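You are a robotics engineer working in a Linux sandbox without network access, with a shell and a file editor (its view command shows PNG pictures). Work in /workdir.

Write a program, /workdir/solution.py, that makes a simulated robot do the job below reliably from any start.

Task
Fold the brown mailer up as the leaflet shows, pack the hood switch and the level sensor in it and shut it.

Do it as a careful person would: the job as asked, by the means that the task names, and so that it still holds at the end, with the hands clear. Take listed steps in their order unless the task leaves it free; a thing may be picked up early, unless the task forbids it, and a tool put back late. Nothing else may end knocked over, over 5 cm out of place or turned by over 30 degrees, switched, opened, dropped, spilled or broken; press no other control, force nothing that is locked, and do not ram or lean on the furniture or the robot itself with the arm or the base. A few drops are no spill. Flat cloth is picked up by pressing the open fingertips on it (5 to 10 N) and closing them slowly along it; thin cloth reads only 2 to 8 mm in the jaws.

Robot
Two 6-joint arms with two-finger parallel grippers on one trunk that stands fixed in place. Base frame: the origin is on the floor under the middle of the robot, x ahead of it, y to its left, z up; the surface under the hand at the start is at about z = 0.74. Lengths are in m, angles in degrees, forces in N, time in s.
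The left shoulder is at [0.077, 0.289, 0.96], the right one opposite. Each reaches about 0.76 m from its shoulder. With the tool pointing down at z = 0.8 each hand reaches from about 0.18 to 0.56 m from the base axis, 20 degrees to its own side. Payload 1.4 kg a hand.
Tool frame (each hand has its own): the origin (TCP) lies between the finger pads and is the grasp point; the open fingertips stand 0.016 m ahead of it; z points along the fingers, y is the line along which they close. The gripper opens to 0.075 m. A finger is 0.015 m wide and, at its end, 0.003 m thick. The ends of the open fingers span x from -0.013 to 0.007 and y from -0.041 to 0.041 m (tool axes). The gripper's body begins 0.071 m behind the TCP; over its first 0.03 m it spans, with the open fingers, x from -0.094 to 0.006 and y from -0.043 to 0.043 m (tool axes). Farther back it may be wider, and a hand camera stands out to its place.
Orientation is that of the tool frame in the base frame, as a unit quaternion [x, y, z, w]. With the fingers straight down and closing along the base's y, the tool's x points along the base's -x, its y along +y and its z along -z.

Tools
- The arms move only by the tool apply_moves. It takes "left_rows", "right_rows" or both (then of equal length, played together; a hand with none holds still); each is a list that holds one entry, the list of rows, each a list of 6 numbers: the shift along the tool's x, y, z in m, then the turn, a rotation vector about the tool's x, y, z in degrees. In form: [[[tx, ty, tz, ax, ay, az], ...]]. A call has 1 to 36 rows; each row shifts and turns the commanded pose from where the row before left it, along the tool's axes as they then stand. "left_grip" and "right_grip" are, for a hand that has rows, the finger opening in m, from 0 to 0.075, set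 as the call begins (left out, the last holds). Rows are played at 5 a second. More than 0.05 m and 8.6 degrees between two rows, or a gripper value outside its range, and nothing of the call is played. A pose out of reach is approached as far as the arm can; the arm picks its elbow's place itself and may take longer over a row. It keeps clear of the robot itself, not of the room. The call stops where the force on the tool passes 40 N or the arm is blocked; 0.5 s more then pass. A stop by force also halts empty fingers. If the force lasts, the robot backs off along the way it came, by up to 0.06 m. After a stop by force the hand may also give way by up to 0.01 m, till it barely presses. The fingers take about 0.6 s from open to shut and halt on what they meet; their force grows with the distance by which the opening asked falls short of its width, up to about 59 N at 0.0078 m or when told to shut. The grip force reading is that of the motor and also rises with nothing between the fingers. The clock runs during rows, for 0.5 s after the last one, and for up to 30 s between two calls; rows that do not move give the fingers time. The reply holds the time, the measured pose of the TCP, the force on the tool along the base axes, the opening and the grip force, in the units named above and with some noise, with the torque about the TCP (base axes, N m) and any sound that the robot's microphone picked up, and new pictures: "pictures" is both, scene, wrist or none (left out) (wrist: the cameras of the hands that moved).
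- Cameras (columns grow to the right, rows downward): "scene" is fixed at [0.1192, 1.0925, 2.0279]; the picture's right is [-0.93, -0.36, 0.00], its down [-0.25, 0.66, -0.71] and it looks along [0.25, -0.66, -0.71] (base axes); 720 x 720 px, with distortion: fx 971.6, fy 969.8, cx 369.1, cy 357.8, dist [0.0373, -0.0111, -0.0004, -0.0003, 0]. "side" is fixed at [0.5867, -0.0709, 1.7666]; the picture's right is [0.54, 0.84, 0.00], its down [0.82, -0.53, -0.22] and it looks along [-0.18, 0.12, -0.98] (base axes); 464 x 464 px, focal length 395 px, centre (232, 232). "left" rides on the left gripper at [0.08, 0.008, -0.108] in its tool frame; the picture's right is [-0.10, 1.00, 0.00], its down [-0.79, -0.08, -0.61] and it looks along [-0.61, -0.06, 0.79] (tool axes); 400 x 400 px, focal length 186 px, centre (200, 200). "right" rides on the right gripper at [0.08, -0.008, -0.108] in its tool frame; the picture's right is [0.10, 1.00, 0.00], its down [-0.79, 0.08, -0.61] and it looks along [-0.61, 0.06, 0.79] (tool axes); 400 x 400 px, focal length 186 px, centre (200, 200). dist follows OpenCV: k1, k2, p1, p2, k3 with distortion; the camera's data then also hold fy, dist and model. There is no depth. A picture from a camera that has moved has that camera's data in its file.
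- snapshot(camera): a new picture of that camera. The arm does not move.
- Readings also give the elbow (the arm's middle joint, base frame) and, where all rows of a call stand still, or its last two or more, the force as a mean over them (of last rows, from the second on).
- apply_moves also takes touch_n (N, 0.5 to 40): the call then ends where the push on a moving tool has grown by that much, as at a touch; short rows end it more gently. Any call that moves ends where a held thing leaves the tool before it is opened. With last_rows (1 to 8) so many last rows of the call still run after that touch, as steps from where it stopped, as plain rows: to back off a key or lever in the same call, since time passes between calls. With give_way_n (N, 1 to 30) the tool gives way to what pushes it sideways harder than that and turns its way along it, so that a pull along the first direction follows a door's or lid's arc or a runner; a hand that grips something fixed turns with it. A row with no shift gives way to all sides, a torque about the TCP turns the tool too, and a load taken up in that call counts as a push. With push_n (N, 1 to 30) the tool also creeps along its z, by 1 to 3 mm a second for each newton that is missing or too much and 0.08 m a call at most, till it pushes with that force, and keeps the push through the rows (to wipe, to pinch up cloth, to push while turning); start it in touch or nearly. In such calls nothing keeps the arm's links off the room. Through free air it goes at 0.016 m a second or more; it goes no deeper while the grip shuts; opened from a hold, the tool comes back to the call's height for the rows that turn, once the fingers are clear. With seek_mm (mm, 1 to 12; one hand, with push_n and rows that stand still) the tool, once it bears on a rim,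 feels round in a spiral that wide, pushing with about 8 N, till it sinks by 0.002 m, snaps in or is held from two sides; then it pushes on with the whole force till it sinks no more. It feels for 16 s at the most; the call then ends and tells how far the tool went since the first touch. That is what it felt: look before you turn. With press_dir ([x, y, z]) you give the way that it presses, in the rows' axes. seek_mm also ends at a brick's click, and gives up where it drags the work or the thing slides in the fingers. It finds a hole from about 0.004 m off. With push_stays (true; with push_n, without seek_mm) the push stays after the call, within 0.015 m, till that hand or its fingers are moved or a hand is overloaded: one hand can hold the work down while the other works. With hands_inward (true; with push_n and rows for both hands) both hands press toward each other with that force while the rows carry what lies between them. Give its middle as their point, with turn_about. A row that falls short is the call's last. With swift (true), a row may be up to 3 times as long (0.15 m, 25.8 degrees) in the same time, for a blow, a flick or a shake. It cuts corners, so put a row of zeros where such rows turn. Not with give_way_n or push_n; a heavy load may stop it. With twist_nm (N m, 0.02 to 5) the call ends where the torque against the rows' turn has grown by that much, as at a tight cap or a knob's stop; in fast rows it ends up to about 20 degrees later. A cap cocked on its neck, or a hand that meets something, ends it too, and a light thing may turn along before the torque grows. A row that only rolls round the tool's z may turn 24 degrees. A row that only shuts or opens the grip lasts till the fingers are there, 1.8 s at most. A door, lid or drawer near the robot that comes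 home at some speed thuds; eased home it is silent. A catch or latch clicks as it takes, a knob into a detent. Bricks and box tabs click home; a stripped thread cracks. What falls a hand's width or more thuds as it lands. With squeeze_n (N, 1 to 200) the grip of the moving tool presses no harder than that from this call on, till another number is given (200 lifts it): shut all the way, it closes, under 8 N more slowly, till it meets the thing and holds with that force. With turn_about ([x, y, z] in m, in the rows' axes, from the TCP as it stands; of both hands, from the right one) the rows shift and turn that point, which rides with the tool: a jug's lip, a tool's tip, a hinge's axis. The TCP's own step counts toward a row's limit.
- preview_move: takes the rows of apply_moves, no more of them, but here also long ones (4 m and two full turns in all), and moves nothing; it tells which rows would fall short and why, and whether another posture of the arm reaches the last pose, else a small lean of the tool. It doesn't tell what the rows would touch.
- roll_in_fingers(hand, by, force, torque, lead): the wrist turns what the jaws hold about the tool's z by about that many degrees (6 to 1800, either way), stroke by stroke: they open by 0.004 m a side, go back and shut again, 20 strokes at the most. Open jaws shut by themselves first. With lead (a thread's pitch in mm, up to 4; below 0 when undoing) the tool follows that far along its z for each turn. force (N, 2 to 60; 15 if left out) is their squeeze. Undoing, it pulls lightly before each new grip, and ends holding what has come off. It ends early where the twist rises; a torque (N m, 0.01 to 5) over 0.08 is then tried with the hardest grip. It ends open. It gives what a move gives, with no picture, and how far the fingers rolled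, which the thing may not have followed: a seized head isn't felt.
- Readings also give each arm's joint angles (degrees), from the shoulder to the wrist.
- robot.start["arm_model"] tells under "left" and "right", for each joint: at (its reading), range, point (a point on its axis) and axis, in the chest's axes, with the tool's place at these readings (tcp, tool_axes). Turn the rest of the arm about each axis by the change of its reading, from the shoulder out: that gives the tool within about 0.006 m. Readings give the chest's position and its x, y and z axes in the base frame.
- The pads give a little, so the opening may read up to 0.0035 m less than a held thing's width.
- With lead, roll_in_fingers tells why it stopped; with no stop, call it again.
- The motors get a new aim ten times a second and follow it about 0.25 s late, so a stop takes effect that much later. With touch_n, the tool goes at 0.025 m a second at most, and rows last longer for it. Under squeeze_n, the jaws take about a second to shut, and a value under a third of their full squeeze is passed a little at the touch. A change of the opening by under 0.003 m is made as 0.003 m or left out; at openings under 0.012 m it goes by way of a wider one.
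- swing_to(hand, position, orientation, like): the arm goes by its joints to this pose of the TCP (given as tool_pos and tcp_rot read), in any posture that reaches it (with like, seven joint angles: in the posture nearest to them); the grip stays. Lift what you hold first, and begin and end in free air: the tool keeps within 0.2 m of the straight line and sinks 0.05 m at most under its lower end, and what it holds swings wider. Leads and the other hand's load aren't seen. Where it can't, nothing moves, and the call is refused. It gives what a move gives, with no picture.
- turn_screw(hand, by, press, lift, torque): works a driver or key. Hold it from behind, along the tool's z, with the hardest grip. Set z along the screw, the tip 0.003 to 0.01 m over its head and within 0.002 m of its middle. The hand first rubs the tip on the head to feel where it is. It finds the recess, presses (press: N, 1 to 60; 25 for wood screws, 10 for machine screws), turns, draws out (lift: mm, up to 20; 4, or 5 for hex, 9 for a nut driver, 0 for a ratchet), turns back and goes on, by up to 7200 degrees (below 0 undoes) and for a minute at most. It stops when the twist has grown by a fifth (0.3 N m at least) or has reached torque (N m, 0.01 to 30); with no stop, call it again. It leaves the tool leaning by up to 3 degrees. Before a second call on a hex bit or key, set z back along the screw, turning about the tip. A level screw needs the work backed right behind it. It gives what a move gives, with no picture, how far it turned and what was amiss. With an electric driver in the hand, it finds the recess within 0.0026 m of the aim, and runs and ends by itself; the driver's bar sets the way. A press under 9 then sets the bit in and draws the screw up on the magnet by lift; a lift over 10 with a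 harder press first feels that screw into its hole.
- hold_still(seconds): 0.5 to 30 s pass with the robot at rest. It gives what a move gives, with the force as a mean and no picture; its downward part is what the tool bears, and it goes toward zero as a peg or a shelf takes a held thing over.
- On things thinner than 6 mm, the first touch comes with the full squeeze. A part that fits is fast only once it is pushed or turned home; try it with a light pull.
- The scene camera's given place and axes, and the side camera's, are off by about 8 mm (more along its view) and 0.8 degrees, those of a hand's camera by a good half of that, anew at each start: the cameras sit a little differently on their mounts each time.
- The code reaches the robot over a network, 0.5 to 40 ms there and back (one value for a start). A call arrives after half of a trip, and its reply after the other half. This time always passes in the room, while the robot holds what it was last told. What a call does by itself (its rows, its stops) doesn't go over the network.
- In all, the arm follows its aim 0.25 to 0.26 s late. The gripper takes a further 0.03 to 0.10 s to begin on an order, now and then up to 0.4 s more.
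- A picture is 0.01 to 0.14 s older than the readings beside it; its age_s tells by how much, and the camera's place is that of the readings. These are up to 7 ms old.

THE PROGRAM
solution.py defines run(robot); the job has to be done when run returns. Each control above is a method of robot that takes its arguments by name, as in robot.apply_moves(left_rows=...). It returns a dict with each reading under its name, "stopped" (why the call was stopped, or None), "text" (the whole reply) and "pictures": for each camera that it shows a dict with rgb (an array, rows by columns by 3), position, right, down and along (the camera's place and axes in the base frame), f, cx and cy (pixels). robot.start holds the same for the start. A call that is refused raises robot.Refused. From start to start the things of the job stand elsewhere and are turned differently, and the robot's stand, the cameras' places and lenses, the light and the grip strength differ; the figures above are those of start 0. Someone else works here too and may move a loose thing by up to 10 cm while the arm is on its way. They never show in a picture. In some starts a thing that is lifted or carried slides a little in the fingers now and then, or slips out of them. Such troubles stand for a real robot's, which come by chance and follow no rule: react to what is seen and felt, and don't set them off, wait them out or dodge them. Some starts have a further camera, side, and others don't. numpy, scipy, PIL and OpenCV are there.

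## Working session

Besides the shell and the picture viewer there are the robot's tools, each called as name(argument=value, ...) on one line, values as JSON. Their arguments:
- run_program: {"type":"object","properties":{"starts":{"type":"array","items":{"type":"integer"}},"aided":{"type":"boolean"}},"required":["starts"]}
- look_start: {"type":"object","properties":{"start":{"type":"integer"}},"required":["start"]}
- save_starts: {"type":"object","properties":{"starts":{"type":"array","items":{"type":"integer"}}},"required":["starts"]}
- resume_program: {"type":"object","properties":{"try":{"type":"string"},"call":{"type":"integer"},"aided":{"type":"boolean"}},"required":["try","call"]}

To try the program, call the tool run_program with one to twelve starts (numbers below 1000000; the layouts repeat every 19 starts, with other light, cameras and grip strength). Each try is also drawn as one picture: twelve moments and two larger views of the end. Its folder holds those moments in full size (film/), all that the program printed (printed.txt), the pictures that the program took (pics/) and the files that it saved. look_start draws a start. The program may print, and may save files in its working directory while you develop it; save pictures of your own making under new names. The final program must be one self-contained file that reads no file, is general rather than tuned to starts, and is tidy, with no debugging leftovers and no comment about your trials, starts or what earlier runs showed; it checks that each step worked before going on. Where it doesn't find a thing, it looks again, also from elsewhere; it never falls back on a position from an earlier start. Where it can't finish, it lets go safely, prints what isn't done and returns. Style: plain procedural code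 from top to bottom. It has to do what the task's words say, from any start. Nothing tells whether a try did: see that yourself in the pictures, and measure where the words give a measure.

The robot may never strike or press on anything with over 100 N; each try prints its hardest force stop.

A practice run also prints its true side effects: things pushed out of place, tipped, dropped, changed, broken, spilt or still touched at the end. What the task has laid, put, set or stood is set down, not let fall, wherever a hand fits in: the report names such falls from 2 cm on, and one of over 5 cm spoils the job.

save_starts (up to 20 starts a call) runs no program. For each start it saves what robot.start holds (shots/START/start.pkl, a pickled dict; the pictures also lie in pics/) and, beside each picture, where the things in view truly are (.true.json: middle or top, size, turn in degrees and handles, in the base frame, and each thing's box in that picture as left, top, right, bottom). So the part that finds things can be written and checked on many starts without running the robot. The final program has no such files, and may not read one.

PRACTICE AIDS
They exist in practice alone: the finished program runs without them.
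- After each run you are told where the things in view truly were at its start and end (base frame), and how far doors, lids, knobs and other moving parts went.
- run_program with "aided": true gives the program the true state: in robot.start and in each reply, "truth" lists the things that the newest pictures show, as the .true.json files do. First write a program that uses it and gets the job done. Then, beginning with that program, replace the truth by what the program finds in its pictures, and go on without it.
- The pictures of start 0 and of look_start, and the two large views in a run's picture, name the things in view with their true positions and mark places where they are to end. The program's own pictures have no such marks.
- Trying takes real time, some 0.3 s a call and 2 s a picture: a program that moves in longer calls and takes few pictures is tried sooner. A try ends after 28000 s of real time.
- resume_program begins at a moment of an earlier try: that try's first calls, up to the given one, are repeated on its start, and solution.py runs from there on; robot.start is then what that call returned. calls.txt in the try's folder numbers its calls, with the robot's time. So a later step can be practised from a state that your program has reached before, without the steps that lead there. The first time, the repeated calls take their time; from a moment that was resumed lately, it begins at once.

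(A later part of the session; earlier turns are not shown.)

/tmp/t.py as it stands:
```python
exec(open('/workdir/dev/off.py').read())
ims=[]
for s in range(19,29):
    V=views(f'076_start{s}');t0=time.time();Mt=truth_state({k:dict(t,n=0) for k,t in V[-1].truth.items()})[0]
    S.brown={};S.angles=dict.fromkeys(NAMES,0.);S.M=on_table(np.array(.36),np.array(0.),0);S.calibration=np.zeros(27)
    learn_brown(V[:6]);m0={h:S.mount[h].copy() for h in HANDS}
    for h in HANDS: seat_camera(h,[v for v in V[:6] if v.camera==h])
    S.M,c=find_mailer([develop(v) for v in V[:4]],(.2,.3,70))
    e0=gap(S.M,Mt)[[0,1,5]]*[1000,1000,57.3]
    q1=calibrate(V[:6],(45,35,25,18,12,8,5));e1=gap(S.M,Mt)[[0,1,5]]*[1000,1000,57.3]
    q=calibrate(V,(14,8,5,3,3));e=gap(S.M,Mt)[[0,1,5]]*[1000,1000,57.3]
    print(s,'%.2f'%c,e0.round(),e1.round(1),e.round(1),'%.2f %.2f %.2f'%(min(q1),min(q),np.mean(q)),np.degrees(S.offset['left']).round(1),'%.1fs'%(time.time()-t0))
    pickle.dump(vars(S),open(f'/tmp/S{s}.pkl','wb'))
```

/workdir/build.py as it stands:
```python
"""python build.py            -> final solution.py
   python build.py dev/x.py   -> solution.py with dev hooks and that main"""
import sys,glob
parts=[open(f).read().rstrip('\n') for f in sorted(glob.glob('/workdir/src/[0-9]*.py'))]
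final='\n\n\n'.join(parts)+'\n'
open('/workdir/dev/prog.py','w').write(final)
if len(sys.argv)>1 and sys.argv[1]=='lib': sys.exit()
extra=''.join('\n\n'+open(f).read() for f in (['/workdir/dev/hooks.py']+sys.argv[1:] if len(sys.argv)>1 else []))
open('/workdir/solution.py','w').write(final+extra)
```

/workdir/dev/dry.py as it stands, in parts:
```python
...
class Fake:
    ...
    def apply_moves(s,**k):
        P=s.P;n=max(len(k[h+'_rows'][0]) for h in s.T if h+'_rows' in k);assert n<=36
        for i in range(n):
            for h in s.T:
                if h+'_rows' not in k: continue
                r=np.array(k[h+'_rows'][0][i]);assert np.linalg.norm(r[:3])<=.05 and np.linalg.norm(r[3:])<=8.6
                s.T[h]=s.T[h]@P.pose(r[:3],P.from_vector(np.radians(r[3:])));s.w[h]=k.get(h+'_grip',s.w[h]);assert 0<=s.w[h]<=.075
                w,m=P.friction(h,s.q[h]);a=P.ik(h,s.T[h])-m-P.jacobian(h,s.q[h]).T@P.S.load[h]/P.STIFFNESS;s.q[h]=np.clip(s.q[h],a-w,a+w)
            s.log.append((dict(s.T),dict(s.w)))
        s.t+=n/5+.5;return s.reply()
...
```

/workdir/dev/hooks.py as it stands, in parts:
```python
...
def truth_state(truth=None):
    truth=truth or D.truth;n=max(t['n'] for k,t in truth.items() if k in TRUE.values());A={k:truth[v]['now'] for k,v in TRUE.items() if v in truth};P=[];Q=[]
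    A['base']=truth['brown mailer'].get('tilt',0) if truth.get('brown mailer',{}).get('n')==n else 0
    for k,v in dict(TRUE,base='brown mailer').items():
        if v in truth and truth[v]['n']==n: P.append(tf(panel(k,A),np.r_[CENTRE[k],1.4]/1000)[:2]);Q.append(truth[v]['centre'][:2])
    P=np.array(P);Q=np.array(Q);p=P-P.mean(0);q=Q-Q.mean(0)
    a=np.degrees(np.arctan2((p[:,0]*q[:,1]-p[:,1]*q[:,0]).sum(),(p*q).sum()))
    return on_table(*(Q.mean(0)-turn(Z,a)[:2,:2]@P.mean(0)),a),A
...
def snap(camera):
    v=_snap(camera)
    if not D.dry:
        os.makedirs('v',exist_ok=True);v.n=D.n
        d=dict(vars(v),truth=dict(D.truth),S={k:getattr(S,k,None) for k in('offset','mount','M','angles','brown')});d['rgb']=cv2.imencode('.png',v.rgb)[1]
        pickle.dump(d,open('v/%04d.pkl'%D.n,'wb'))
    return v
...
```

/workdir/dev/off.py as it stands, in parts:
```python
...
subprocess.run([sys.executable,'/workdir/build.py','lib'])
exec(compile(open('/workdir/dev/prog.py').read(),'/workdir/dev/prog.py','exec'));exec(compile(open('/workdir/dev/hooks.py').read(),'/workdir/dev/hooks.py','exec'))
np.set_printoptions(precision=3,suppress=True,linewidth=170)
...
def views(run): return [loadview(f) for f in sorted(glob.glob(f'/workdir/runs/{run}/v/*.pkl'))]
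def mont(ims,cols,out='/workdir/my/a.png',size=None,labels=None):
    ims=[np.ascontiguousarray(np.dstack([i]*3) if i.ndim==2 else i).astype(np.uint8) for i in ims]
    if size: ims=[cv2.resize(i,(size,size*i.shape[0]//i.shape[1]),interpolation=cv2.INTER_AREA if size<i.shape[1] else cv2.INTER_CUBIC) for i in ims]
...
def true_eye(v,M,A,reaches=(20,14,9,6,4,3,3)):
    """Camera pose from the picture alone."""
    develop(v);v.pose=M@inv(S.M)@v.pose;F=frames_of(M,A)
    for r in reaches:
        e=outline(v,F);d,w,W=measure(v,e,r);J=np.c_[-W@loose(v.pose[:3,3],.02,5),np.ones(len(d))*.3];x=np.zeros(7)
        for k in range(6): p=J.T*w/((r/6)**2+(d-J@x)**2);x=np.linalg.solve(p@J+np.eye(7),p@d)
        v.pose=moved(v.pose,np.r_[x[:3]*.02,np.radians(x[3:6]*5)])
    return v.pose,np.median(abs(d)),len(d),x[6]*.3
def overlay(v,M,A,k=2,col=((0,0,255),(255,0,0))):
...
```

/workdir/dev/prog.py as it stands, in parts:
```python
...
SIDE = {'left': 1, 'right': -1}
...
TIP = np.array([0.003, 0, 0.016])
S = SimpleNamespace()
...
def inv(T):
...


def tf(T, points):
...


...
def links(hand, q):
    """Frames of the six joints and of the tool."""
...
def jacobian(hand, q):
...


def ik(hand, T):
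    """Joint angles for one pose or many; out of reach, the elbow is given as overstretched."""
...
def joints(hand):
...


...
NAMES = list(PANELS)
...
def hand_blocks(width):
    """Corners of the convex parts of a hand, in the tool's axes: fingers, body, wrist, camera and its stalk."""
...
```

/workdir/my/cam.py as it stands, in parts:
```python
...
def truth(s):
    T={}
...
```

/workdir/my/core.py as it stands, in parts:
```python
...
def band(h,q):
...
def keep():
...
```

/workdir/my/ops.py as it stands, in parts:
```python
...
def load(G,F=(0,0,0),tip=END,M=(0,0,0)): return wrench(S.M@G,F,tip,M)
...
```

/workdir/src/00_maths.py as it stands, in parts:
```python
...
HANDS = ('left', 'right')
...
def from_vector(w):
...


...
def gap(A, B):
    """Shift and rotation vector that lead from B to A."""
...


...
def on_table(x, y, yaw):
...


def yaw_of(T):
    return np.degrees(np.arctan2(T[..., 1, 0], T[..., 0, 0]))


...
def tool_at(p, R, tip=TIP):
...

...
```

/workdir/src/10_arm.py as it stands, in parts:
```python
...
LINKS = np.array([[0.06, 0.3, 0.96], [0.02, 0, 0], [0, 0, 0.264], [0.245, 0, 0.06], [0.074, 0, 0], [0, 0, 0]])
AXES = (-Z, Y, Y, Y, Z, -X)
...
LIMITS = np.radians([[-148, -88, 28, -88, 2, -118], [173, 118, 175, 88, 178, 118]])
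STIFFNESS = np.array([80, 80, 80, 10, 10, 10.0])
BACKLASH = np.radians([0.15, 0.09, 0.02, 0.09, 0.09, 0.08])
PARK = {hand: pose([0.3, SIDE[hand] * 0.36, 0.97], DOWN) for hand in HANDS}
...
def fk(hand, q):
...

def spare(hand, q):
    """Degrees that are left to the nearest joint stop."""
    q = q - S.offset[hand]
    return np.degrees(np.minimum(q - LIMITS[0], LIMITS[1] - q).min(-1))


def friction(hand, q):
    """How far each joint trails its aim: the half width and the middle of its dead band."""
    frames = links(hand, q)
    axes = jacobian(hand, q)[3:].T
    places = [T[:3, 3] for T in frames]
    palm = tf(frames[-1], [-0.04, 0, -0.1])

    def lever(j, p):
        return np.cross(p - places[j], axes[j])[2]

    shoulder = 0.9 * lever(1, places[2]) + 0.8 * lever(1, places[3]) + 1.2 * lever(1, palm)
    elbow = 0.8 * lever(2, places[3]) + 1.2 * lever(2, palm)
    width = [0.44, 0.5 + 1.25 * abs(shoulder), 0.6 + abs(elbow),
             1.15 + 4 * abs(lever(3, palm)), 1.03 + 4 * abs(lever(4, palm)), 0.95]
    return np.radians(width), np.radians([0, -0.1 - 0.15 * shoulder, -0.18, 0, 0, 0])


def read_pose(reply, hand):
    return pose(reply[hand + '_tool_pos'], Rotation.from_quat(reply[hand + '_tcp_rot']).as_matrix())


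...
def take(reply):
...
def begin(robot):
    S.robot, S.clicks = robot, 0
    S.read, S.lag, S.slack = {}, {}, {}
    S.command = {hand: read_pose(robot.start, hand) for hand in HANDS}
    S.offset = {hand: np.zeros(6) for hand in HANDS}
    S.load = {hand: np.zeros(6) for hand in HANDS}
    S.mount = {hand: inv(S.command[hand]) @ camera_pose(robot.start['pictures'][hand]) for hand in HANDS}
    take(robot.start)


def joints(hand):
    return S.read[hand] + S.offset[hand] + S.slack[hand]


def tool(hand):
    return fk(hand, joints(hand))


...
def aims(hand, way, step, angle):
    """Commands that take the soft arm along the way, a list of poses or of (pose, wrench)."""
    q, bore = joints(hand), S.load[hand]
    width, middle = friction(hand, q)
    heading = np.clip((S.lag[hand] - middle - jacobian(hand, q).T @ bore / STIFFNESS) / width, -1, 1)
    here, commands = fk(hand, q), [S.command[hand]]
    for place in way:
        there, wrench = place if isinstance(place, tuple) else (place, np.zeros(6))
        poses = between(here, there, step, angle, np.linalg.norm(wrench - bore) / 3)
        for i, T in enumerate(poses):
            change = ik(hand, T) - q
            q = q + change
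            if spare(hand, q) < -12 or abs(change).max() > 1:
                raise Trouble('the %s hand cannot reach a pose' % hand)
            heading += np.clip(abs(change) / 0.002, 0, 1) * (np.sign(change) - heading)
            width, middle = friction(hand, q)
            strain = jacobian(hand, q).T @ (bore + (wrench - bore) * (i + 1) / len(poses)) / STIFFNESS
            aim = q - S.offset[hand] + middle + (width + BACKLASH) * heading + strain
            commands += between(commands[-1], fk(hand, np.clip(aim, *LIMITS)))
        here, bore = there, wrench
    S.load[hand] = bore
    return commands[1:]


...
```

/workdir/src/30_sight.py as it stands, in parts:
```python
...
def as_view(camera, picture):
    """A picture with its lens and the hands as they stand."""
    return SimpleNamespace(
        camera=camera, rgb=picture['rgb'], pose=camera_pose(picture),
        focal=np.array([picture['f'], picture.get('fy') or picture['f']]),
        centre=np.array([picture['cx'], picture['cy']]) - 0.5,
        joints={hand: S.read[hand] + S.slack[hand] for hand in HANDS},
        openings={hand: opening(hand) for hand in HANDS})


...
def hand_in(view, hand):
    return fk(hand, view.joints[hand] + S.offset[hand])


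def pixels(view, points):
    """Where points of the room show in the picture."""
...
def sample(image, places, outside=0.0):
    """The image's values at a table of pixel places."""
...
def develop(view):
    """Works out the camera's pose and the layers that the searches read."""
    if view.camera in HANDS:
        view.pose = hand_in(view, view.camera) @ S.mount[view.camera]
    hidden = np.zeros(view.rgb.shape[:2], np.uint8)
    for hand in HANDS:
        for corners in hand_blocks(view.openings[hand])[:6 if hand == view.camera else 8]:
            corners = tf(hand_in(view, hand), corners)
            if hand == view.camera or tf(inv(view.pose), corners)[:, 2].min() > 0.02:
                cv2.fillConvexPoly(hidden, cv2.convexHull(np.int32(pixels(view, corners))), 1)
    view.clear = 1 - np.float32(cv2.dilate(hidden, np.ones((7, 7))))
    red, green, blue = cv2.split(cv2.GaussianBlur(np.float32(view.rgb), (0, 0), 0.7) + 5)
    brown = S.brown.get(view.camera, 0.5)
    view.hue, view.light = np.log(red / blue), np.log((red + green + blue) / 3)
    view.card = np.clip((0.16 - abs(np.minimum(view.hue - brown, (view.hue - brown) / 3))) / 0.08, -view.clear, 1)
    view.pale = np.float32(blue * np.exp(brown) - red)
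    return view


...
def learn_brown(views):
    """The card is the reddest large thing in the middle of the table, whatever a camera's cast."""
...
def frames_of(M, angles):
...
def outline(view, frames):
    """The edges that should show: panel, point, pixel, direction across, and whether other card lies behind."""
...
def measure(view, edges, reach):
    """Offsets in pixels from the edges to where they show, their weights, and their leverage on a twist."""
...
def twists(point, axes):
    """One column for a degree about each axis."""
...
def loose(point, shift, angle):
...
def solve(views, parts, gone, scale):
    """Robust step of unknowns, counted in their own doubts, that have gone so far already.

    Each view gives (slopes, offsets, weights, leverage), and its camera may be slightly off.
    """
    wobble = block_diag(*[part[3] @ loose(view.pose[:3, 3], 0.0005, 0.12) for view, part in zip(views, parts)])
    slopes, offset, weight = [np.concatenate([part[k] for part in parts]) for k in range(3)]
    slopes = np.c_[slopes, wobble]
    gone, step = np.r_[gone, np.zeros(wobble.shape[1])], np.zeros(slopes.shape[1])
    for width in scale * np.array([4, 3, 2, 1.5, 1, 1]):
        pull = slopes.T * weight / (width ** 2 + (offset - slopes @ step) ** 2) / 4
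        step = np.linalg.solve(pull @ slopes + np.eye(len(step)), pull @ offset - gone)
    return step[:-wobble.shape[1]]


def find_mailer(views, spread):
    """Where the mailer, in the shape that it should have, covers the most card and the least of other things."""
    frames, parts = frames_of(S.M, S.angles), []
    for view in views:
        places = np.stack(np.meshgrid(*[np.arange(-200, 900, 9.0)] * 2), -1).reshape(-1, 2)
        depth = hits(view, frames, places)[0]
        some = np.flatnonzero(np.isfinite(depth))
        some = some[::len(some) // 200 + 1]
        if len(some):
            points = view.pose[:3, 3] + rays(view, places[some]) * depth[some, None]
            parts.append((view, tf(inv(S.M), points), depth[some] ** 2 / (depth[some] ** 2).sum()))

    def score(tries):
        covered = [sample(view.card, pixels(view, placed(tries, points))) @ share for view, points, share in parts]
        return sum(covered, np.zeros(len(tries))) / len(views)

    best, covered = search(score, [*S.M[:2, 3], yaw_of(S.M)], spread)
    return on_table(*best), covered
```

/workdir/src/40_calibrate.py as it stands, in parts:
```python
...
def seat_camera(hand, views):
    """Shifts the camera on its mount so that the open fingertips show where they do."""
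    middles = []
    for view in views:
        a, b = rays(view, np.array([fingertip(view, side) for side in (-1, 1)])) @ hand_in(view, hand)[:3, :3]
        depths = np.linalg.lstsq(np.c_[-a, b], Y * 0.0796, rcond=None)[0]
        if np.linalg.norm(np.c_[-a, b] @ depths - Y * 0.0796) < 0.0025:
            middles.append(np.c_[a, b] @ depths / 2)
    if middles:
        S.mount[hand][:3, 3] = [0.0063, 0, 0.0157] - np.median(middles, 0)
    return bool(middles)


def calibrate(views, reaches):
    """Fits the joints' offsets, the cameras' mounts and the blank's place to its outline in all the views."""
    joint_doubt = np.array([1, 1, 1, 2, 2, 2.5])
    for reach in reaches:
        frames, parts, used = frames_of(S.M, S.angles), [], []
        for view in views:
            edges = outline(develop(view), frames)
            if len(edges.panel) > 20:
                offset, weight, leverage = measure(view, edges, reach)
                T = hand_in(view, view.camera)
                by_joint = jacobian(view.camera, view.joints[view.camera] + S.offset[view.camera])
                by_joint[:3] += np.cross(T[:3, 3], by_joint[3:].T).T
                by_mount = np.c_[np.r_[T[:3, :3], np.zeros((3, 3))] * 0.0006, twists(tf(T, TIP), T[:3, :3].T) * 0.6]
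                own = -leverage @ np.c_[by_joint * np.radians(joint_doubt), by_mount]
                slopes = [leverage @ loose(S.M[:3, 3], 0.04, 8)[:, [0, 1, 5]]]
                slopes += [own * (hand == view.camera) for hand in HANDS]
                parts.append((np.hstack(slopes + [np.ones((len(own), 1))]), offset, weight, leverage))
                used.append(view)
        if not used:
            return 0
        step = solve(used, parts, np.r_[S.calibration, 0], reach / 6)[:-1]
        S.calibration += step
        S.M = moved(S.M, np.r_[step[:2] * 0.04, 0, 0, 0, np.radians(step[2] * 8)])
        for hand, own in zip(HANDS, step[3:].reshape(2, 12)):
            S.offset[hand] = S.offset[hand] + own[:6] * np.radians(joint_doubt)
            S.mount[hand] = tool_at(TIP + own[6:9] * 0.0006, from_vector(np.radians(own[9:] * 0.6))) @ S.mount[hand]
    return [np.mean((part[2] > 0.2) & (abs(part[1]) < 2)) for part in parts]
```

```bash
cd /workdir; python - <<'EOF'
f='/workdir/src/40_calibrate.py';s=open(f).read()
s=s.replace("np.hstack(slopes + [np.ones((len(own), 1))])","np.hstack(slopes)").replace("np.r_[S.calibration, 0], reach / 6)[:-1]","S.calibration, reach / 6)")
open(f,'w').write(s)
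f='/workdir/dev/off.py';s=open(f).read().replace("np.ones(len(d))*.3]","np.ones(len(d))*.003]").replace("    return v.pose,np.median","    v.H=(W.T*w)@W\n    return v.pose,np.median");open(f,'w').write(s)
EOF
python /tmp/t.py >/dev/null; cat > /tmp/t2.py <<'EOF'
exec(open('/workdir/dev/off.py').read())
data={}
for s in range(19,29):
    V=views(f'076_start{s}');vars(S).update(pickle.load(open(f'/tmp/S{s}.pkl','rb')));Mt=truth_state({k:dict(t,n=0) for k,t in V[-1].truth.items()})[0];prev={}
    for v in V:
        P,m,n,b=true_eye(v,Mt,S.angles);h=v.camera
        data.setdefault((s,h),[]).append((v.joints[h],P,v.H,S.mount[h],S.offset[h]))
pickle.dump(data,open('/tmp/eyes.pkl','wb'))
EOF
python /tmp/t2.py; cat > /tmp/t4.py <<'EOF'
exec(open('/workdir/dev/off.py').read())
from scipy.optimize import minimize
data=pickle.load(open('/tmp/eyes.pkl','rb'));blocks=[]
def grav(h,q):
    F=links(h,q);A=jacobian(h,q)[3:].T;P=[T[:3,3] for T in F];palm=tf(F[-1],[-.04,0,-.1]);L=lambda j,p:np.cross(p-P[j],A[j])[2]
    return np.array([0,.9*L(1,P[2])+.8*L(1,P[3])+1.2*L(1,palm),.8*L(2,P[3])+1.2*L(2,palm),4*L(3,palm),4*L(4,palm),4*L(5,tf(F[-1],[.05,0,-.1]))])
for (s,h),rows in data.items():
    Y_=[];Cm=[];Jm=[];Q=[];G=[]
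    for q,P,H,mount,off in rows:
        T=P@inv(mount);qt=ik(h,T);J=jacobian(h,qt);J[:3]+=np.cross(T[:3,3],J[3:].T).T;Ji=np.degrees(np.linalg.inv(J))
        Y_.append(np.degrees(qt-q));Cm.append(Ji@np.linalg.inv(H)@Ji.T);Q.append(q);G.append(grav(h,qt))
        Jm.append(Ji@np.c_[np.r_[T[:3,:3],np.zeros((3,3))]*.0006,twists(tf(T,TIP),T[:3,:3].T)*.4,loose([.4,0,.74],.0003,.05)[:,[0,1,5]]])
    blocks.append((np.array(Y_),block_diag(*Cm),np.vstack(Jm),np.array(Q),np.array(G)))
def model(p,kind,show=False):
    so,sg,sn=np.exp(p[:6]),np.exp(p[6:12]),np.exp(p[12:18]);A=0;b=0;c=0
    for y,Cm,Jm,Q,G in blocks:
        n=len(y);C=Cm*np.exp(2*p[18])+Jm@Jm.T
        for j in range(6):
            d=Q[:,j]-Q[:,j].mean();K={'none':0,'gain':np.outer(d,d),'grav':np.outer(G[:,j],G[:,j])}.get(kind) if isinstance(kind,str) else np.cos(kind*(d[:,None]-d))
            C[j::6,j::6]+=so[j]**2+sg[j]**2*K+sn[j]**2*np.eye(n)
        F=np.c_[np.vstack([np.diag(g) for g in G])[:,1:]];Ci=np.linalg.inv(C);y=y.ravel();A=A+F.T@Ci@F;b=b+F.T@Ci@y;c+=y@Ci@y+np.linalg.slogdet(C)[1]
    x=np.linalg.solve(A,b)
    if show: print(kind,'%.0f'%(c-b@x),'off',so.round(2),'g',sg.round(2),'n',sn.round(2),'px %.2f'%np.exp(p[18]),'grav',x.round(2))
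    return c-b@x
for kind in('none','gain','grav',1,2,3):
    r=minimize(model,np.log(np.r_[[1]*6,[.3]*6,[.1]*6,.5]),args=(kind,),method='L-BFGS-B',options=dict(maxiter=30));model(r.x,kind,True)
EOF
python /tmp/t4.py
```

```text
none -282 off [0.87 1.92 2.16 2.69 1.15 2.56] g [0.3 0.3 0.3 0.3 0.3 0.3] n [0.04 0.2  0.05 0.14 0.38 0.03] px 2.28 grav [ 0.94 -0.25  1.33  0.76  0.6 ]
gain -555 off [0.85 2.21 2.63 3.   1.21 2.55] g [0.52 0.89 0.17 0.58 0.15 0.03] n [0.07 0.02 0.03 0.15 0.3  0.19] px 1.61 grav [0.95 0.74 1.03 0.52 0.52]
grav -479 off [0.9  2.94 2.51 2.83 1.2  2.55] g [0.3  1.18 0.28 0.18 0.32 1.26] n [0.12 0.01 0.02 0.2  0.35 0.02] px 1.80 grav [0.96 0.33 0.99 0.33 0.67]
1 -548 off [0.78 2.4  2.63 2.88 1.18 2.49] g [0.51 0.81 0.18 0.61 0.13 0.02] n [0.07 0.02 0.04 0.14 0.3  0.2 ] px 1.59 grav [1.   0.65 1.04 0.49 0.53]
2 -549 off [0.81 2.4  2.68 3.01 1.19 2.51] g [0.31 0.43 0.08 0.33 0.03 0.01] n [0.06 0.01 0.07 0.13 0.29 0.22] px 1.51 grav [1.06 0.49 1.07 0.45 0.52]
3 -541 off [0.78 2.41 2.67 3.02 1.17 2.51] g [0.22 0.32 0.09 0.26 0.01 0.  ] n [0.06 0.01 0.08 0.12 0.3  0.2 ] px 1.52 grav [1.16 0.26 1.15 0.41 0.55]
```

```bash
cd /workdir; cat > /tmp/t4.py <<'EOF'
exec(open('/workdir/dev/off.py').read())
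data=pickle.load(open('/tmp/eyes.pkl','rb'));blocks=[]
def grav(h,q):
    F=links(h,q);A=jacobian(h,q)[3:].T;P=[T[:3,3] for T in F];palm=tf(F[-1],[-.04,0,-.1]);L=lambda j,p:np.cross(p-P[j],A[j])[2]
    return np.array([0,.9*L(1,P[2])+.8*L(1,P[3])+1.2*L(1,palm),.8*L(2,P[3])+1.2*L(2,palm),4*L(3,palm),4*L(4,palm),4*L(5,tf(F[-1],[.05,0,-.1]))])
for (s,h),rows in data.items():
    Y_=[];Cm=[];C={};Fx={};prev=None
    for i,(q,P,H,mount,off) in enumerate(rows):
        T=P@inv(mount);qt=ik(h,T);J=jacobian(h,qt);J[:3]+=np.cross(T[:3,3],J[3:].T).T;Ji=np.degrees(np.linalg.inv(J));F=links(h,qt);g=grav(h,qt);I=np.eye(6)
        Y_.append(np.degrees(qt-q));Cm.append(Ji@np.linalg.inv(H)@Ji.T);c={};f={}
        c['mountT']=Ji@np.r_[T[:3,:3],np.zeros((3,3))]*.001;c['mountR']=Ji@twists(tf(T,TIP),T[:3,:3].T)
        L=Ji@loose([.4,0,.74],.001,1);c['Mxy']=L[:,:2];c['Mz']=L[:,2:3];c['Myaw']=L[:,5:];c['basetilt']=Ji@twists(F[0][:3,3],np.eye(3)[:2])
        for j in range(6):
            c['off%d'%j]=I[:,[j]]
            for k in(1,2): c['sin%d_%d'%(k,j)]=I[:,[j]]*np.array([np.sin(k*q[j]),np.cos(k*q[j])])
            c['n%d'%j]=I[:,[j]]*np.eye(len(rows))[i]
            if j: c['grav%d'%j]=I[:,[j]]*g[j];f['grav%d'%j]=I[j]*g[j]
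            d=np.sign(q[j]-prev[j]) if prev is not None else 0;f['lash%d'%j]=I[j]*d;c['lash%d'%j]=I[:,[j]]*d
            if j: c['bend%d'%j]=Ji@twists(F[j][:3,3],F[j-1][:3,:3].T);c['len%d'%j]=Ji@np.r_[F[j-1][:3,:3],np.zeros((3,3))]*.001
        c['gravall']=g[:,None];prev=q
        for k in c: C.setdefault(k,[]).append(c[k])
        for k in f: Fx.setdefault(k,[]).append(f[k])
    K={k:np.vstack(v)@np.vstack(v).T for k,v in C.items()};K['px']=block_diag(*Cm)
    blocks.append((np.ravel(Y_),np.array(list(K.values())),np.array([np.ravel(v) for v in Fx.values()]).T))
names=list(K);var=np.ones(len(names))*.3
for it in range(600):
    Ci=[np.linalg.inv(np.tensordot(var,K,1)) for y,K,F in blocks]
    A=sum(F.T@c@F for (y,K,F),c in zip(blocks,Ci));x=np.linalg.solve(A,sum(F.T@c@y for (y,K,F),c in zip(blocks,Ci)))
    num=0;den=0;ll=0
    for (y,K,F),c in zip(blocks,Ci): a=c@(y-F@x);num=num+(K@a)@a;den=den+(K*c).sum((1,2));ll+=a@(y-F@x)-np.linalg.slogdet(c)[1]
    var*=np.sqrt(num/den)
print(ll,{k:round(float(np.sqrt(v)),2) for k,v in zip(names,var) if v>4e-4});print({k:'%.2f±%.2f'%(a,b) for k,a,b in zip(Fx,x,np.sqrt(np.diag(np.linalg.inv(A))))})
EOF
python /tmp/t4.py
```

```text
-2022.7665912672398 {'mountT': 0.68, 'mountR': 0.12, 'Mxy': 7.62, 'Mz': 1.85, 'basetilt': 0.67, 'off0': 0.27, 'n0': 0.06, 'off1': 0.27, 'n1': 0.03, 'lash1': 0.03, 'sin2_2': 0.1, 'len2': 0.98, 'off3': 2.46, 'sin1_3': 0.05, 'sin2_3': 0.05, 'n3': 0.06, 'bend3': 0.09, 'len3': 0.72, 'off4': 1.18, 'n4': 0.07, 'bend4': 0.14, 'off5': 2.25, 'n5': 0.04, 'lash5': 0.04, 'bend5': 0.15, 'len5': 0.23, 'px': 0.46}
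{'lash0': '-0.05±0.01', 'grav1': '0.72±0.04', 'lash1': '0.00±0.01', 'grav2': '0.17±0.14', 'lash2': '-0.00±0.01', 'grav3': '1.46±0.13', 'lash3': '0.02±0.01', 'grav4': '1.17±0.19', 'lash4': '-0.05±0.01', 'grav5': '0.53±0.11', 'lash5': '-0.02±0.01'}
```

```bash
cd /workdir; python - <<'EOF'
s=open('/tmp/t4.py').read()
s=s.replace("    K={k:","    keep.append({k:np.vstack(v) for k,v in C.items()})\n    K={k:").replace("blocks=[]","blocks=[];keep=[]")
s+='''
for key,(y,K,F),c,B in zip(data,blocks,Ci,keep):
    a=c@(y-F@x);print(key[0],key[1][0],*[(var[names.index(k)]*B[k].T@a).round(1) for k in('Mxy','Mz','basetilt','off0','off1','off3','off4','off5','mountT')])
'''
open('/tmp/t4.py','w').write(s)
EOF
python /tmp/t4.py | tail -20
```

```text
19 l [-7.8  3.6] [0.3] [-0.3 -0.6] [0.4] [0.] [-1.9] [1.4] [4.8] [-0.6 -0.2  0. ]
19 r [ 1.9 -1. ] [-0.2] [ 0.1 -1. ] [-0.1] [0.3] [0.6] [-0.4] [-1.8] [-1.  -0.1  0.2]
20 l [-7.9  1.9] [2.] [-0.3 -0.8] [0.2] [0.2] [-1.9] [1.1] [1.4] [ 0.5  0.  -1. ]
20 r [-6.5 -0.4] [-0.1] [ 0.3 -0.8] [0.3] [-0.1] [-1.2] [1.8] [1.7] [-0.7  0.1  0.5]
21 l [2.6 3.6] [0.1] [ 0.3 -0.9] [-0.5] [0.1] [0.6] [-2.1] [1.6] [-0.4  0.1  0.1]
21 r [0.8 0.5] [-1.5] [ 0.1 -0.8] [-0.1] [-0.1] [0.7] [0.] [-1.8] [-1.  -0.3  0.1]
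22 l [-1.   1.5] [0.] [ 0.1 -0.7] [-0.1] [0.] [-0.2] [-0.1] [1.7] [-0.6  0.2  0.3]
22 r [-17.   -5.9] [2.3] [ 0.1 -0.9] [-0.] [0.] [-3.9] [-0.4] [3.2] [ 1.3  0.1 -1.8]
23 l [10.8  0.8] [-2.4] [-0.2 -1.4] [0.] [0.5] [2.8] [0.6] [0.7] [-0.7  0.1  0.3]
23 r [12.3 -5.7] [-2.] [ 0.2 -0.7] [-0.1] [0.] [3.] [-1.7] [-1.2] [-0.9 -0.   0.2]
24 l [13.   0.1] [-1.5] [-0. -1.] [0.1] [0.3] [3.1] [1.] [2.9] [-0.8  0.1  0.4]
24 r [28.6  3.3] [-5.4] [-0.2 -1.3] [0.2] [0.3] [6.8] [0.7] [-4.] [-0.1 -0.7  0.3]
25 l [-10.7   3.2] [1.1] [-0.1 -0.8] [-0.3] [-0.] [-2.4] [-1.3] [1.6] [-0.7  0.2  0.7]
25 r [ 8.7 -1.5] [-0.7] [-0.1 -0.2] [-0.2] [-0.3] [2.2] [-0.8] [0.] [-0.3  0.1  0.1]
26 l [5.6 0.4] [0.2] [ 0.4 -0.7] [-0.3] [0.1] [1.3] [-1.6] [-1.4] [-0.5  0.4 -0.1]
26 r [-9.3  0.8] [0.6] [ 0.4 -0.8] [0.2] [0.] [-1.9] [1.1] [-1.5] [-0.7  0.8  0.9]
27 l [-8.   1.3] [0.3] [-0.2 -1.1] [-0.2] [0.3] [-1.7] [0.3] [1.2] [-0.7  0.4  0.5]
27 r [-7. -0.] [0.2] [ 0.5 -1.1] [0.4] [0.2] [-1.6] [2.1] [0.5] [-0.8  0.   0. ]
28 l [-2.7 -0.7] [-0.1] [ 0.3 -1. ] [-0.2] [-0.1] [-0.3] [-0.] [-2.8] [-0.6 -0.4  0.7]
28 r [-2.8 -4.4] [-0.3] [ 0.2 -0.8] [0.] [0.1] [-0.2] [0.2] [2.7] [-0.9 -0.   0.2]
```

```bash
cd /workdir; python - <<'EOF'
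s=open('/tmp/t4.py').read()
s=s.replace("c['gravall']=g[:,None];prev=q","""c['gravall']=g[:,None];prev=q;sg=SIDE[h]
        f.update(tiltx=c['basetilt'][:,0]*sg,tilty=c['basetilt'][:,1],Mx=L[:,0],My=L[:,1]*sg,Mz=L[:,2],mx=c['mountT'][:,0],mz=c['mountT'][:,2],**{'off%d'%j:I[j] for j in range(6)})
        del c['Mxy'];c['Mx']=L[:,:1];c['My']=L[:,1:2]""").replace("('Mxy','Mz'","('Mx','My','Mz'")
open('/tmp/t4.py','w').write(s)
EOF
python /tmp/t4.py
```

```text
-2191.791968927354 {'mountT': 0.41, 'mountR': 0.12, 'Mz': 1.74, 'basetilt': 0.2, 'off0': 0.27, 'n0': 0.06, 'off1': 0.06, 'n1': 0.04, 'lash1': 0.03, 'bend1': 0.03, 'sin1_2': 0.11, 'len2': 0.94, 'off3': 2.46, 'n3': 0.06, 'bend3': 0.07, 'len3': 0.69, 'off4': 1.16, 'sin1_4': 0.07, 'n4': 0.07, 'bend4': 0.11, 'off5': 2.21, 'n5': 0.04, 'lash5': 0.04, 'bend5': 0.11, 'len5': 0.52, 'gravall': 0.03, 'Mx': 10.5, 'My': 2.17, 'px': 0.46}
{'lash0': '-0.06±0.01', 'grav1': '0.54±0.05', 'lash1': '0.00±0.01', 'grav2': '-0.16±0.31', 'lash2': '0.01±0.01', 'grav3': '1.56±0.15', 'lash3': '0.03±0.01', 'grav4': '1.46±0.20', 'lash4': '-0.06±0.01', 'grav5': '0.32±0.11', 'lash5': '-0.01±0.01', 'tiltx': '-0.13±0.06', 'tilty': '-1.00±0.06', 'Mx': '-0.39±2.36', 'My': '1.79±0.52', 'Mz': '-0.50±0.49', 'mx': '-0.81±0.13', 'mz': '0.28±0.26', 'off0': '-0.05±0.07', 'off1': '0.53±0.10', 'off2': '-0.02±0.17', 'off3': '0.20±0.56', 'off4': '0.07±0.26', 'off5': '0.48±0.50'}
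19 l [-8.2] [2.1] [0.6] [-0.2  0.2] [0.4] [-0.] [-2.1] [1.3] [4.4] [-0.1 -0.2 -0. ]
19 r [1.9] [0.8] [-0.3] [-0.  -0.1] [-0.1] [0.] [0.5] [-0.5] [-2.3] [-0.3 -0.1  0. ]
20 l [-8.8] [0.2] [2.1] [-0.2  0.1] [0.2] [-0.] [-2.] [0.9] [1.] [ 0.7 -0.1 -0.5]
20 r [-6.6] [1.1] [0.7] [0.2 0.1] [0.3] [-0.] [-1.5] [1.7] [1.2] [-0.1  0.1  0.1]
21 l [2.2] [1.8] [0.3] [ 0.3 -0.1] [-0.5] [0.] [0.4] [-2.2] [1.1] [ 0. -0. -0.]
21 r [0.7] [1.8] [-0.8] [ 0.1 -0. ] [-0.1] [-0.] [0.4] [-0.1] [-2.3] [-0.4 -0.3  0.1]
22 l [-1.4] [0.1] [0.4] [0.1 0.1] [-0.1] [-0.] [-0.3] [-0.1] [1.3] [-0.   0.   0.1]
22 r [-17.4] [-4.2] [2.7] [ 0. -0.] [-0.1] [-0.] [-4.2] [-0.5] [2.7] [ 1.3  0.1 -0.8]
23 l [10.9] [-0.9] [-2.1] [ 0.  -0.3] [0.1] [0.] [2.7] [0.5] [0.3] [-0.1 -0.   0.1]
23 r [12.4] [-3.9] [-1.3] [0.1 0.2] [-0.1] [-0.] [2.8] [-1.8] [-1.7] [-0.3 -0.  -0. ]
24 l [13.] [-1.4] [-0.9] [ 0.1 -0.1] [0.1] [0.] [2.9] [0.9] [2.4] [-0.2  0.   0.1]
24 r [28.7] [4.3] [-5.] [-0.3 -0.3] [0.2] [0.] [6.6] [0.6] [-4.6] [ 0.3 -0.5  0.1]
25 l [-10.8] [1.6] [1.5] [ 0. -0.] [-0.3] [-0.] [-2.7] [-1.4] [1.1] [-0.2  0.2  0.2]
25 r [8.] [-0.2] [-0.3] [0.  0.4] [-0.2] [-0.] [2.] [-0.9] [-0.5] [0.  0.1 0. ]
26 l [5.4] [-1.] [0.3] [0.4 0.1] [-0.3] [0.] [1.2] [-1.6] [-1.9] [ 0.   0.4 -0.1]
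26 r [-9.6] [2.] [0.8] [0.3 0.1] [0.3] [-0.] [-2.1] [1.] [-1.9] [-0.2  0.6  0.4]
27 l [-8.] [-0.4] [0.7] [-0.  -0.1] [-0.2] [0.] [-1.9] [0.1] [0.7] [-0.1  0.3  0.1]
27 r [-7.] [1.5] [0.6] [ 0.3 -0.1] [0.5] [-0.] [-1.8] [2.] [0.1] [-0.1  0.  -0. ]
28 l [-2.7] [-1.7] [0.] [ 0.2 -0.2] [-0.1] [-0.] [-0.5] [-0.] [-3.3] [-0.1 -0.3  0.2]
28 r [-2.8] [-2.6] [-0.2] [0.1 0.1] [0.] [0.] [-0.4] [0.1] [2.2] [-0.2 -0.   0. ]
```

```bash
cd /workdir; python - <<'EOF'
f='/workdir/src/10_arm.py';s=open(f).read()
a=s.index("def spare(hand, q)");b=s.index("def read_pose")
s=s[:a]+'''def spare(q):
    """Degrees that are left to the nearest joint stop."""
    return np.degrees(np.minimum(q - LIMITS[0], LIMITS[1] - q).min(-1))


def burdens(q):
    """A measure of the torque that the arm's own weight puts on each joint."""
    frames = links('left', q)
    elbow, wrist, palm = frames[2][:3, 3], frames[3][:3, 3], tf(frames[-1], [-0.04, 0, -0.1])

    def lever(j, p):
        return np.cross(p - frames[j][:3, 3], frames[j][:3, :3] @ AXES[j])[2]

    return np.array([0, 0.9 * lever(1, elbow) + 0.8 * lever(1, wrist) + 1.2 * lever(1, palm),
                     0.8 * lever(2, wrist) + 1.2 * lever(2, palm), 4 * lever(3, palm), 4 * lever(4, palm), 0])


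def friction(q):
    """How far each joint trails its aim: the half width and the middle of its dead band."""
    burden = burdens(q)
    width = abs(burden) * [0, 1.25, 1, 1, 1, 0] + [0.44, 0.5, 0.6, 1.15, 1.03, 0.95]
    return np.radians(width), np.radians([0, -0.1 - 0.15 * burden[1], -0.18, 0, 0, 0])


def sag(q):
    return np.radians(burdens(q) * [0, 0.54, 0, 1.5, 1.4, 0])


def true_pose(hand, q):
    """Where the tool really is when its motors read q."""
    return S.stand[hand] @ fk(hand, q + S.offset[hand] + sag(q))


def reading_for(hand, T):
    """The motor angles, sag aside, that put the tool at one pose or many."""
    return ik(hand, inv(S.stand[hand]) @ T) - S.offset[hand]


def adjust(hand, errors):
    """Sets an arm's calibration from its errors, counted in their usual sizes.

    The readings make up for an offset of the wrist's pitch by a fixed shift.
    """
    offset, shift, tilt, seat, aim = np.split(errors * USUAL_ERRORS, [6, 9, 12, 15])
    side = np.array([1, SIDE[hand], 1])
    shift = (shift + offset[3] * np.array([4.2, -0.6, -0.65]) + [-1, 1.8, -0.4]) * side / 1000
    tilt = from_vector(np.radians(tilt + [-0.13 * SIDE[hand], -1, 0]))
    S.errors[hand] = errors
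    S.offset[hand] = np.radians(offset + [0, 0.5, -0.1, 0, 0, 0])
    S.stand[hand] = tool_at(LINKS[0] * side + shift, tilt, LINKS[0] * side)
    S.mount[hand] = tool_at(TIP + seat / 1000, from_vector(np.radians(aim))) @ S.seat[hand]


'''+s[b:]
s=s.replace("friction(hand, ","friction(").replace("BACKLASH = np.radians([0.15, 0.09, 0.02, 0.09, 0.09, 0.08])","BACKLASH = np.radians([0.19, 0.09, 0.02, 0.07, 0.13, 0.09])\nUSUAL_ERRORS = np.array([0.3, 0.12, 0.15, 2.5, 1.2, 2.3, 1.2, 2, 0.8, 0.2, 0.2, 0.05, 0.6, 0.6, 0.6, 0.5, 0.5, 0.5])")
s=s.replace("S.read, S.lag, S.slack = {}, {}, {}","S.read, S.lag, S.slack, S.errors, S.offset, S.stand, S.mount = ({} for _ in range(7))")
s=s.replace("    S.offset = {hand: np.zeros(6) for hand in HANDS}\n","").replace("S.mount = {hand: inv(","S.seat = {hand: inv(").replace("    take(robot.start)","    for hand in HANDS:\n        adjust(hand, 0 * USUAL_ERRORS)\n    take(robot.start)")
s=s.replace("return S.read[hand] + S.offset[hand] + S.slack[hand]","return S.read[hand] + S.slack[hand]").replace("return fk(hand, joints(hand))","return true_pose(hand, joints(hand))")
s=s.replace("here, commands = fk(hand, q), [","here, commands = tool(hand), [")
s=s.replace("""            change = ik(hand, T) - q
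            q = q + change
            if spare(hand, q)""","""            wanted = reading_for(hand, T)
            change = wanted - sag(wanted) - q
            q = q + change
            if spare(q)""").replace("aim = q - S.offset[hand] + middle","aim = q + middle")
open(f,'w').write(s)
f='/workdir/src/30_sight.py';s=open(f).read()
s=s.replace("S.read[hand] + S.slack[hand] for","joints(hand) for").replace("return fk(hand, view.joints[hand] + S.offset[hand])","return true_pose(hand, view.joints[hand])")
s=s.replace("""        for corners in hand_blocks(view.openings[hand])[:6 if hand == view.camera else 8]:
            corners = tf(hand_in(view, hand), corners)""","""        T = hand_in(view, hand)
        for corners in hand_blocks(view.openings[hand])[:6 if hand == view.camera else 8]:
            corners = tf(T, corners)""")
open(f,'w').write(s)
f='/workdir/src/40_calibrate.py';s=open(f).read()
s=s.replace("S.mount[hand][:3, 3] = [0.0063, 0, 0.0157] - np.median(middles, 0)","S.seat[hand][:3, 3] = [0.0059, 0, 0.0157] - np.median(middles, 0)\n        adjust(hand, S.errors[hand])")
a=s.index("def calibrate")
s=s[:a]+'''def camera_twists(view):
    """How each of the arm's errors moves its camera."""
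    hand, errors, columns = view.camera, S.errors[view.camera], []
    unbent = view.joints[hand] + sag(view.joints[hand])
    for nudge in np.eye(len(errors)) / 100:
        adjust(hand, errors + nudge)
        T = S.stand[hand] @ fk(hand, unbent + S.offset[hand]) @ S.mount[hand]
        columns.append(gap(T @ inv(view.pose), np.eye(4)) * 100)
    adjust(hand, errors)
    return np.transpose(columns)


def calibrate(views, reaches):
    """Fits the arms' errors and the blank's place to its outline in all views; tells what share of it fits."""
    views = [view for view in views if len(outline(develop(view), frames_of(S.M, S.angles)).panel) > 30]
    if not views:
        return 0
    effects = [np.kron(np.array(HANDS) == view.camera, camera_twists(view)) for view in views]
    for reach in reaches:
        frames, parts = frames_of(S.M, S.angles), []
        for view, effect in zip(views, effects):
            offset, weight, leverage = measure(view, outline(develop(view), frames), reach)
            parts.append((leverage @ np.c_[loose(S.M[:3, 3], 0.02, 4)[:, [0, 1, 5]], -effect], offset, weight, leverage))
        step, fits = solve(views, parts, np.r_[0, 0, 0, S.errors['left'], S.errors['right']], reach / 6)
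        S.M = on_table(*(spot_of(S.M) + step[:3] * [0.02, 0.02, 4]))
        for hand, own in zip(HANDS, step[3:].reshape(2, -1)):
            adjust(hand, S.errors[hand] + own)
    return fits.mean()
'''
open(f,'w').write(s)
f='/workdir/src/30_sight.py';s=open(f).read()
s=s.replace("return step[:-wobble.shape[1]]","return step[:-wobble.shape[1]], (abs(offset - slopes @ step) < 1.5) & (weight > 0.05)").replace("[*S.M[:2, 3], yaw_of(S.M)]","spot_of(S.M)").replace("0.0005, 0.12)","0.0005, 0.09)")
open(f,'w').write(s)
f='/workdir/src/00_maths.py';s=open(f).read()
s=s.replace("def yaw_of(T):\n    return np.degrees(np.arctan2(T[..., 1, 0], T[..., 0, 0]))","def spot_of(T):\n    return np.r_[T[:2, 3], np.degrees(np.arctan2(T[1, 0], T[0, 0]))]")
open(f,'w').write(s)
f='/workdir/dev/hooks.py';s=open(f).read().replace("('offset','mount',","('offset','mount','stand','seat','errors',");open(f,'w').write(s)
f='/workdir/dev/dry.py';s=open(f).read().replace("friction(h,","friction(");open(f,'w').write(s)
EOF
cat > /tmp/t.py <<'EOF'
exec(open('/workdir/dev/off.py').read())
R=[]
for s in range(19,29):
    V=views(f'076_start{s}');t0=time.time();Mt=truth_state({k:dict(t,n=0) for k,t in V[-1].truth.items()})[0]
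    S.brown={};S.angles=dict.fromkeys(NAMES,0.);S.M=on_table(.36,0.,0);S.seat=dict(S.mount);S.errors={};S.stand={}
    for h in HANDS: adjust(h,np.zeros(18))
    learn_brown(V[:6])
    for h in HANDS: seat_camera(h,[v for v in V[:6] if v.camera==h])
    S.M,c=find_mailer([develop(v) for v in V[:4]],(.2,.3,70))
    err=lambda:(gap(S.M,Mt)[[0,1,5]]*[1000,1000,57.3]).round(1);e0=err()
    q1=calibrate(V[:6],(45,35,25,18,12,8,5,3));e1=err();r=[]
    for v in V[6:]: P=true_eye(v,S.M,S.angles)[0];r.append(gap(P@inv(S.mount[v.camera]),hand_in(v,v.camera)))
    q=calibrate(V,(8,5,3,3));e=err();t1=time.time();r2=[]
    for v in V[6:]: P=true_eye(v,S.M,S.angles)[0];r2.append(gap(P@inv(S.mount[v.camera]),hand_in(v,v.camera)))
    print(s,e1,e,'%.2f %.2f'%(q1,q),*[(np.sqrt(np.mean(np.square(x),0))*np.r_[[1000]*3,[57.3]*3]).round(1) for x in(r,r2)],'%.1f'%np.std(list(S.errors.values())),'%.1fs'%(t1-t0))
    pickle.dump(vars(S),open(f'/tmp/S{s}.pkl','wb'))
EOF
python /tmp/t.py
```

```text
19 [-1.   1.2  0. ] [-0.2  0.6  0.1] 0.99 0.98 [1.4 1.  0.7 0.3 0.3 0.1] [0.3 0.4 0.3 0.1 0.1 0.1] 0.6 1.7s
20 [-0.5 -1.9 -0.1] [ 0.2 -1.6 -0.2] 0.99 0.98 [1.  1.1 1.8 0.2 0.3 0.2] [0.5 0.7 0.4 0.1 0.1 0.1] 0.8 1.5s
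21 [-0.8 -1.9  0.1] [-0.4 -2.2  0. ] 0.98 0.97 [1.  1.4 0.5 0.2 0.2 0.1] [0.4 0.5 0.2 0.1 0.1 0.1] 0.6 1.6s
22 [2.4 0.8 0.3] [1.7 1.7 0.2] 0.99 0.98 [1.3 4.  0.7 0.1 0.2 0.2] [0.8 0.9 0.4 0.1 0.1 0.1] 1.1 1.6s
23 [-0.6  2.5 -0. ] [-0.6  3.   0.1] 0.99 0.98 [0.6 0.8 0.8 0.3 0.2 0.1] [0.2 0.6 0.3 0.1 0.1 0.1] 0.6 1.5s
24 [-1.4 -0.7  0.1] [-1.3 -0.9 -0. ] 0.99 0.98 [1.  0.8 0.8 0.1 0.1 0.1] [0.7 0.4 0.5 0.1 0.1 0.1] 0.8 1.4s
25 [-0.1  1.2  0.2] [-0.7  0.6 -0. ] 0.99 0.98 [0.9 0.6 0.7 0.3 0.4 0.1] [0.4 0.5 0.4 0.1 0.2 0.1] 0.6 1.4s
26 [-0.6 -2.6 -0. ] [-0.5 -2.9 -0. ] 0.99 0.98 [0.7 1.1 0.6 0.2 0.2 0.2] [0.4 0.5 0.2 0.1 0.1 0.1] 0.6 1.3s
27 [-1.3 -1.4 -0.1] [-0.8 -1.1 -0.2] 0.99 0.98 [0.9 0.5 1.  0.2 0.2 0.2] [0.3 0.3 0.4 0.1 0.1 0.1] 0.6 1.6s
28 [ 0.3  1.5 -0.1] [ 0.3  1.8 -0. ] 0.98 0.98 [1.5 0.5 0.8 0.3 0.2 0.2] [0.4 0.5 0.4 0.1 0.1 0.2] 0.5 1.5s
```

```bash
cd /workdir; sed -i 's/1.2, 2, 0.8, 0.2/1.2, 3, 0.8, 0.2/; s/\[4.2, -0.6, -0.65\]/[4.2, -0.4, -0.65]/' src/10_arm.py; python /tmp/t.py > /dev/null; cat > /tmp/t5.py <<'EOF'
exec(open('/workdir/dev/off.py').read())
from scipy.optimize import minimize
ims=[]
for s in(19,22,27):
    V=views(f'076_start{s}');vars(S).update(pickle.load(open(f'/tmp/S{s}.pkl','rb')));a,b=develop(V[2]),develop(V[3])
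    def grid(p,res,vr=(.16,-.16),hr=(.24,.01)):
        v,h=np.meshgrid(np.arange(*vr,-res),np.arange(*hr,-res));return tf(on_table(*p[:3]),np.stack([h*np.sin(np.radians(p[3])),v,h*np.cos(np.radians(p[3]))],-1))
    def cost(p,blur):
        G=grid(p,.004);A,B=[sample(cv2.GaussianBlur(v.light,(0,0),blur),pixels(v,G)) for v in(a,b)];m=(sample(a.clear,pixels(a,G))*sample(b.clear,pixels(b,G)))>.9
        return -np.corrcoef(A[m],B[m])[0,1] if m.sum()>300 else 0
    y=S.M[1,3];best=min(([x,y,t,20] for x in np.arange(.24,.36,.01)+S.M[0,3] for t in range(-25,26,5)),key=lambda p:cost(p,2))
    r=minimize(lambda q:cost([q[0]/300,y,q[1],q[2]],.8),[best[0]*300,best[2]+.1,20],method='Powell');p=[r.x[0]/300,y,*r.x[1:]];print(s,np.round(p,3),r.fun,spot_of(S.M))
    for v in(a,b):
        im=cv2.remap(v.rgb,np.float32(pixels(v,grid(p,.001,(.3,-.3),(.32,-.04)))),None,cv2.INTER_CUBIC)
        for k in range(0,600,50): im[::4,k]=(255,0,0)
        for k in range(20,360,50): im[k,::4]=(255,0,0)
        ims.append(im);ims.append(sample(v.card,pixels(v,grid(p,.001,(.3,-.3),(.32,-.04))))*127+128) if v is b else 0
mont(ims,3)
EOF
python /tmp/t5.py
```

```text
19 [ 0.782 -0.029 23.111 19.991] -0.9539549288410735 [ 0.441 -0.029  1.969]
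22 [ 0.718  0.029  2.732 30.153] -0.9777429578087816 [  0.432   0.029 -21.212]
27 [ 0.563 -0.021 -3.77  29.344] -0.8938764452077915 [ 0.308 -0.021 -9.811]
```

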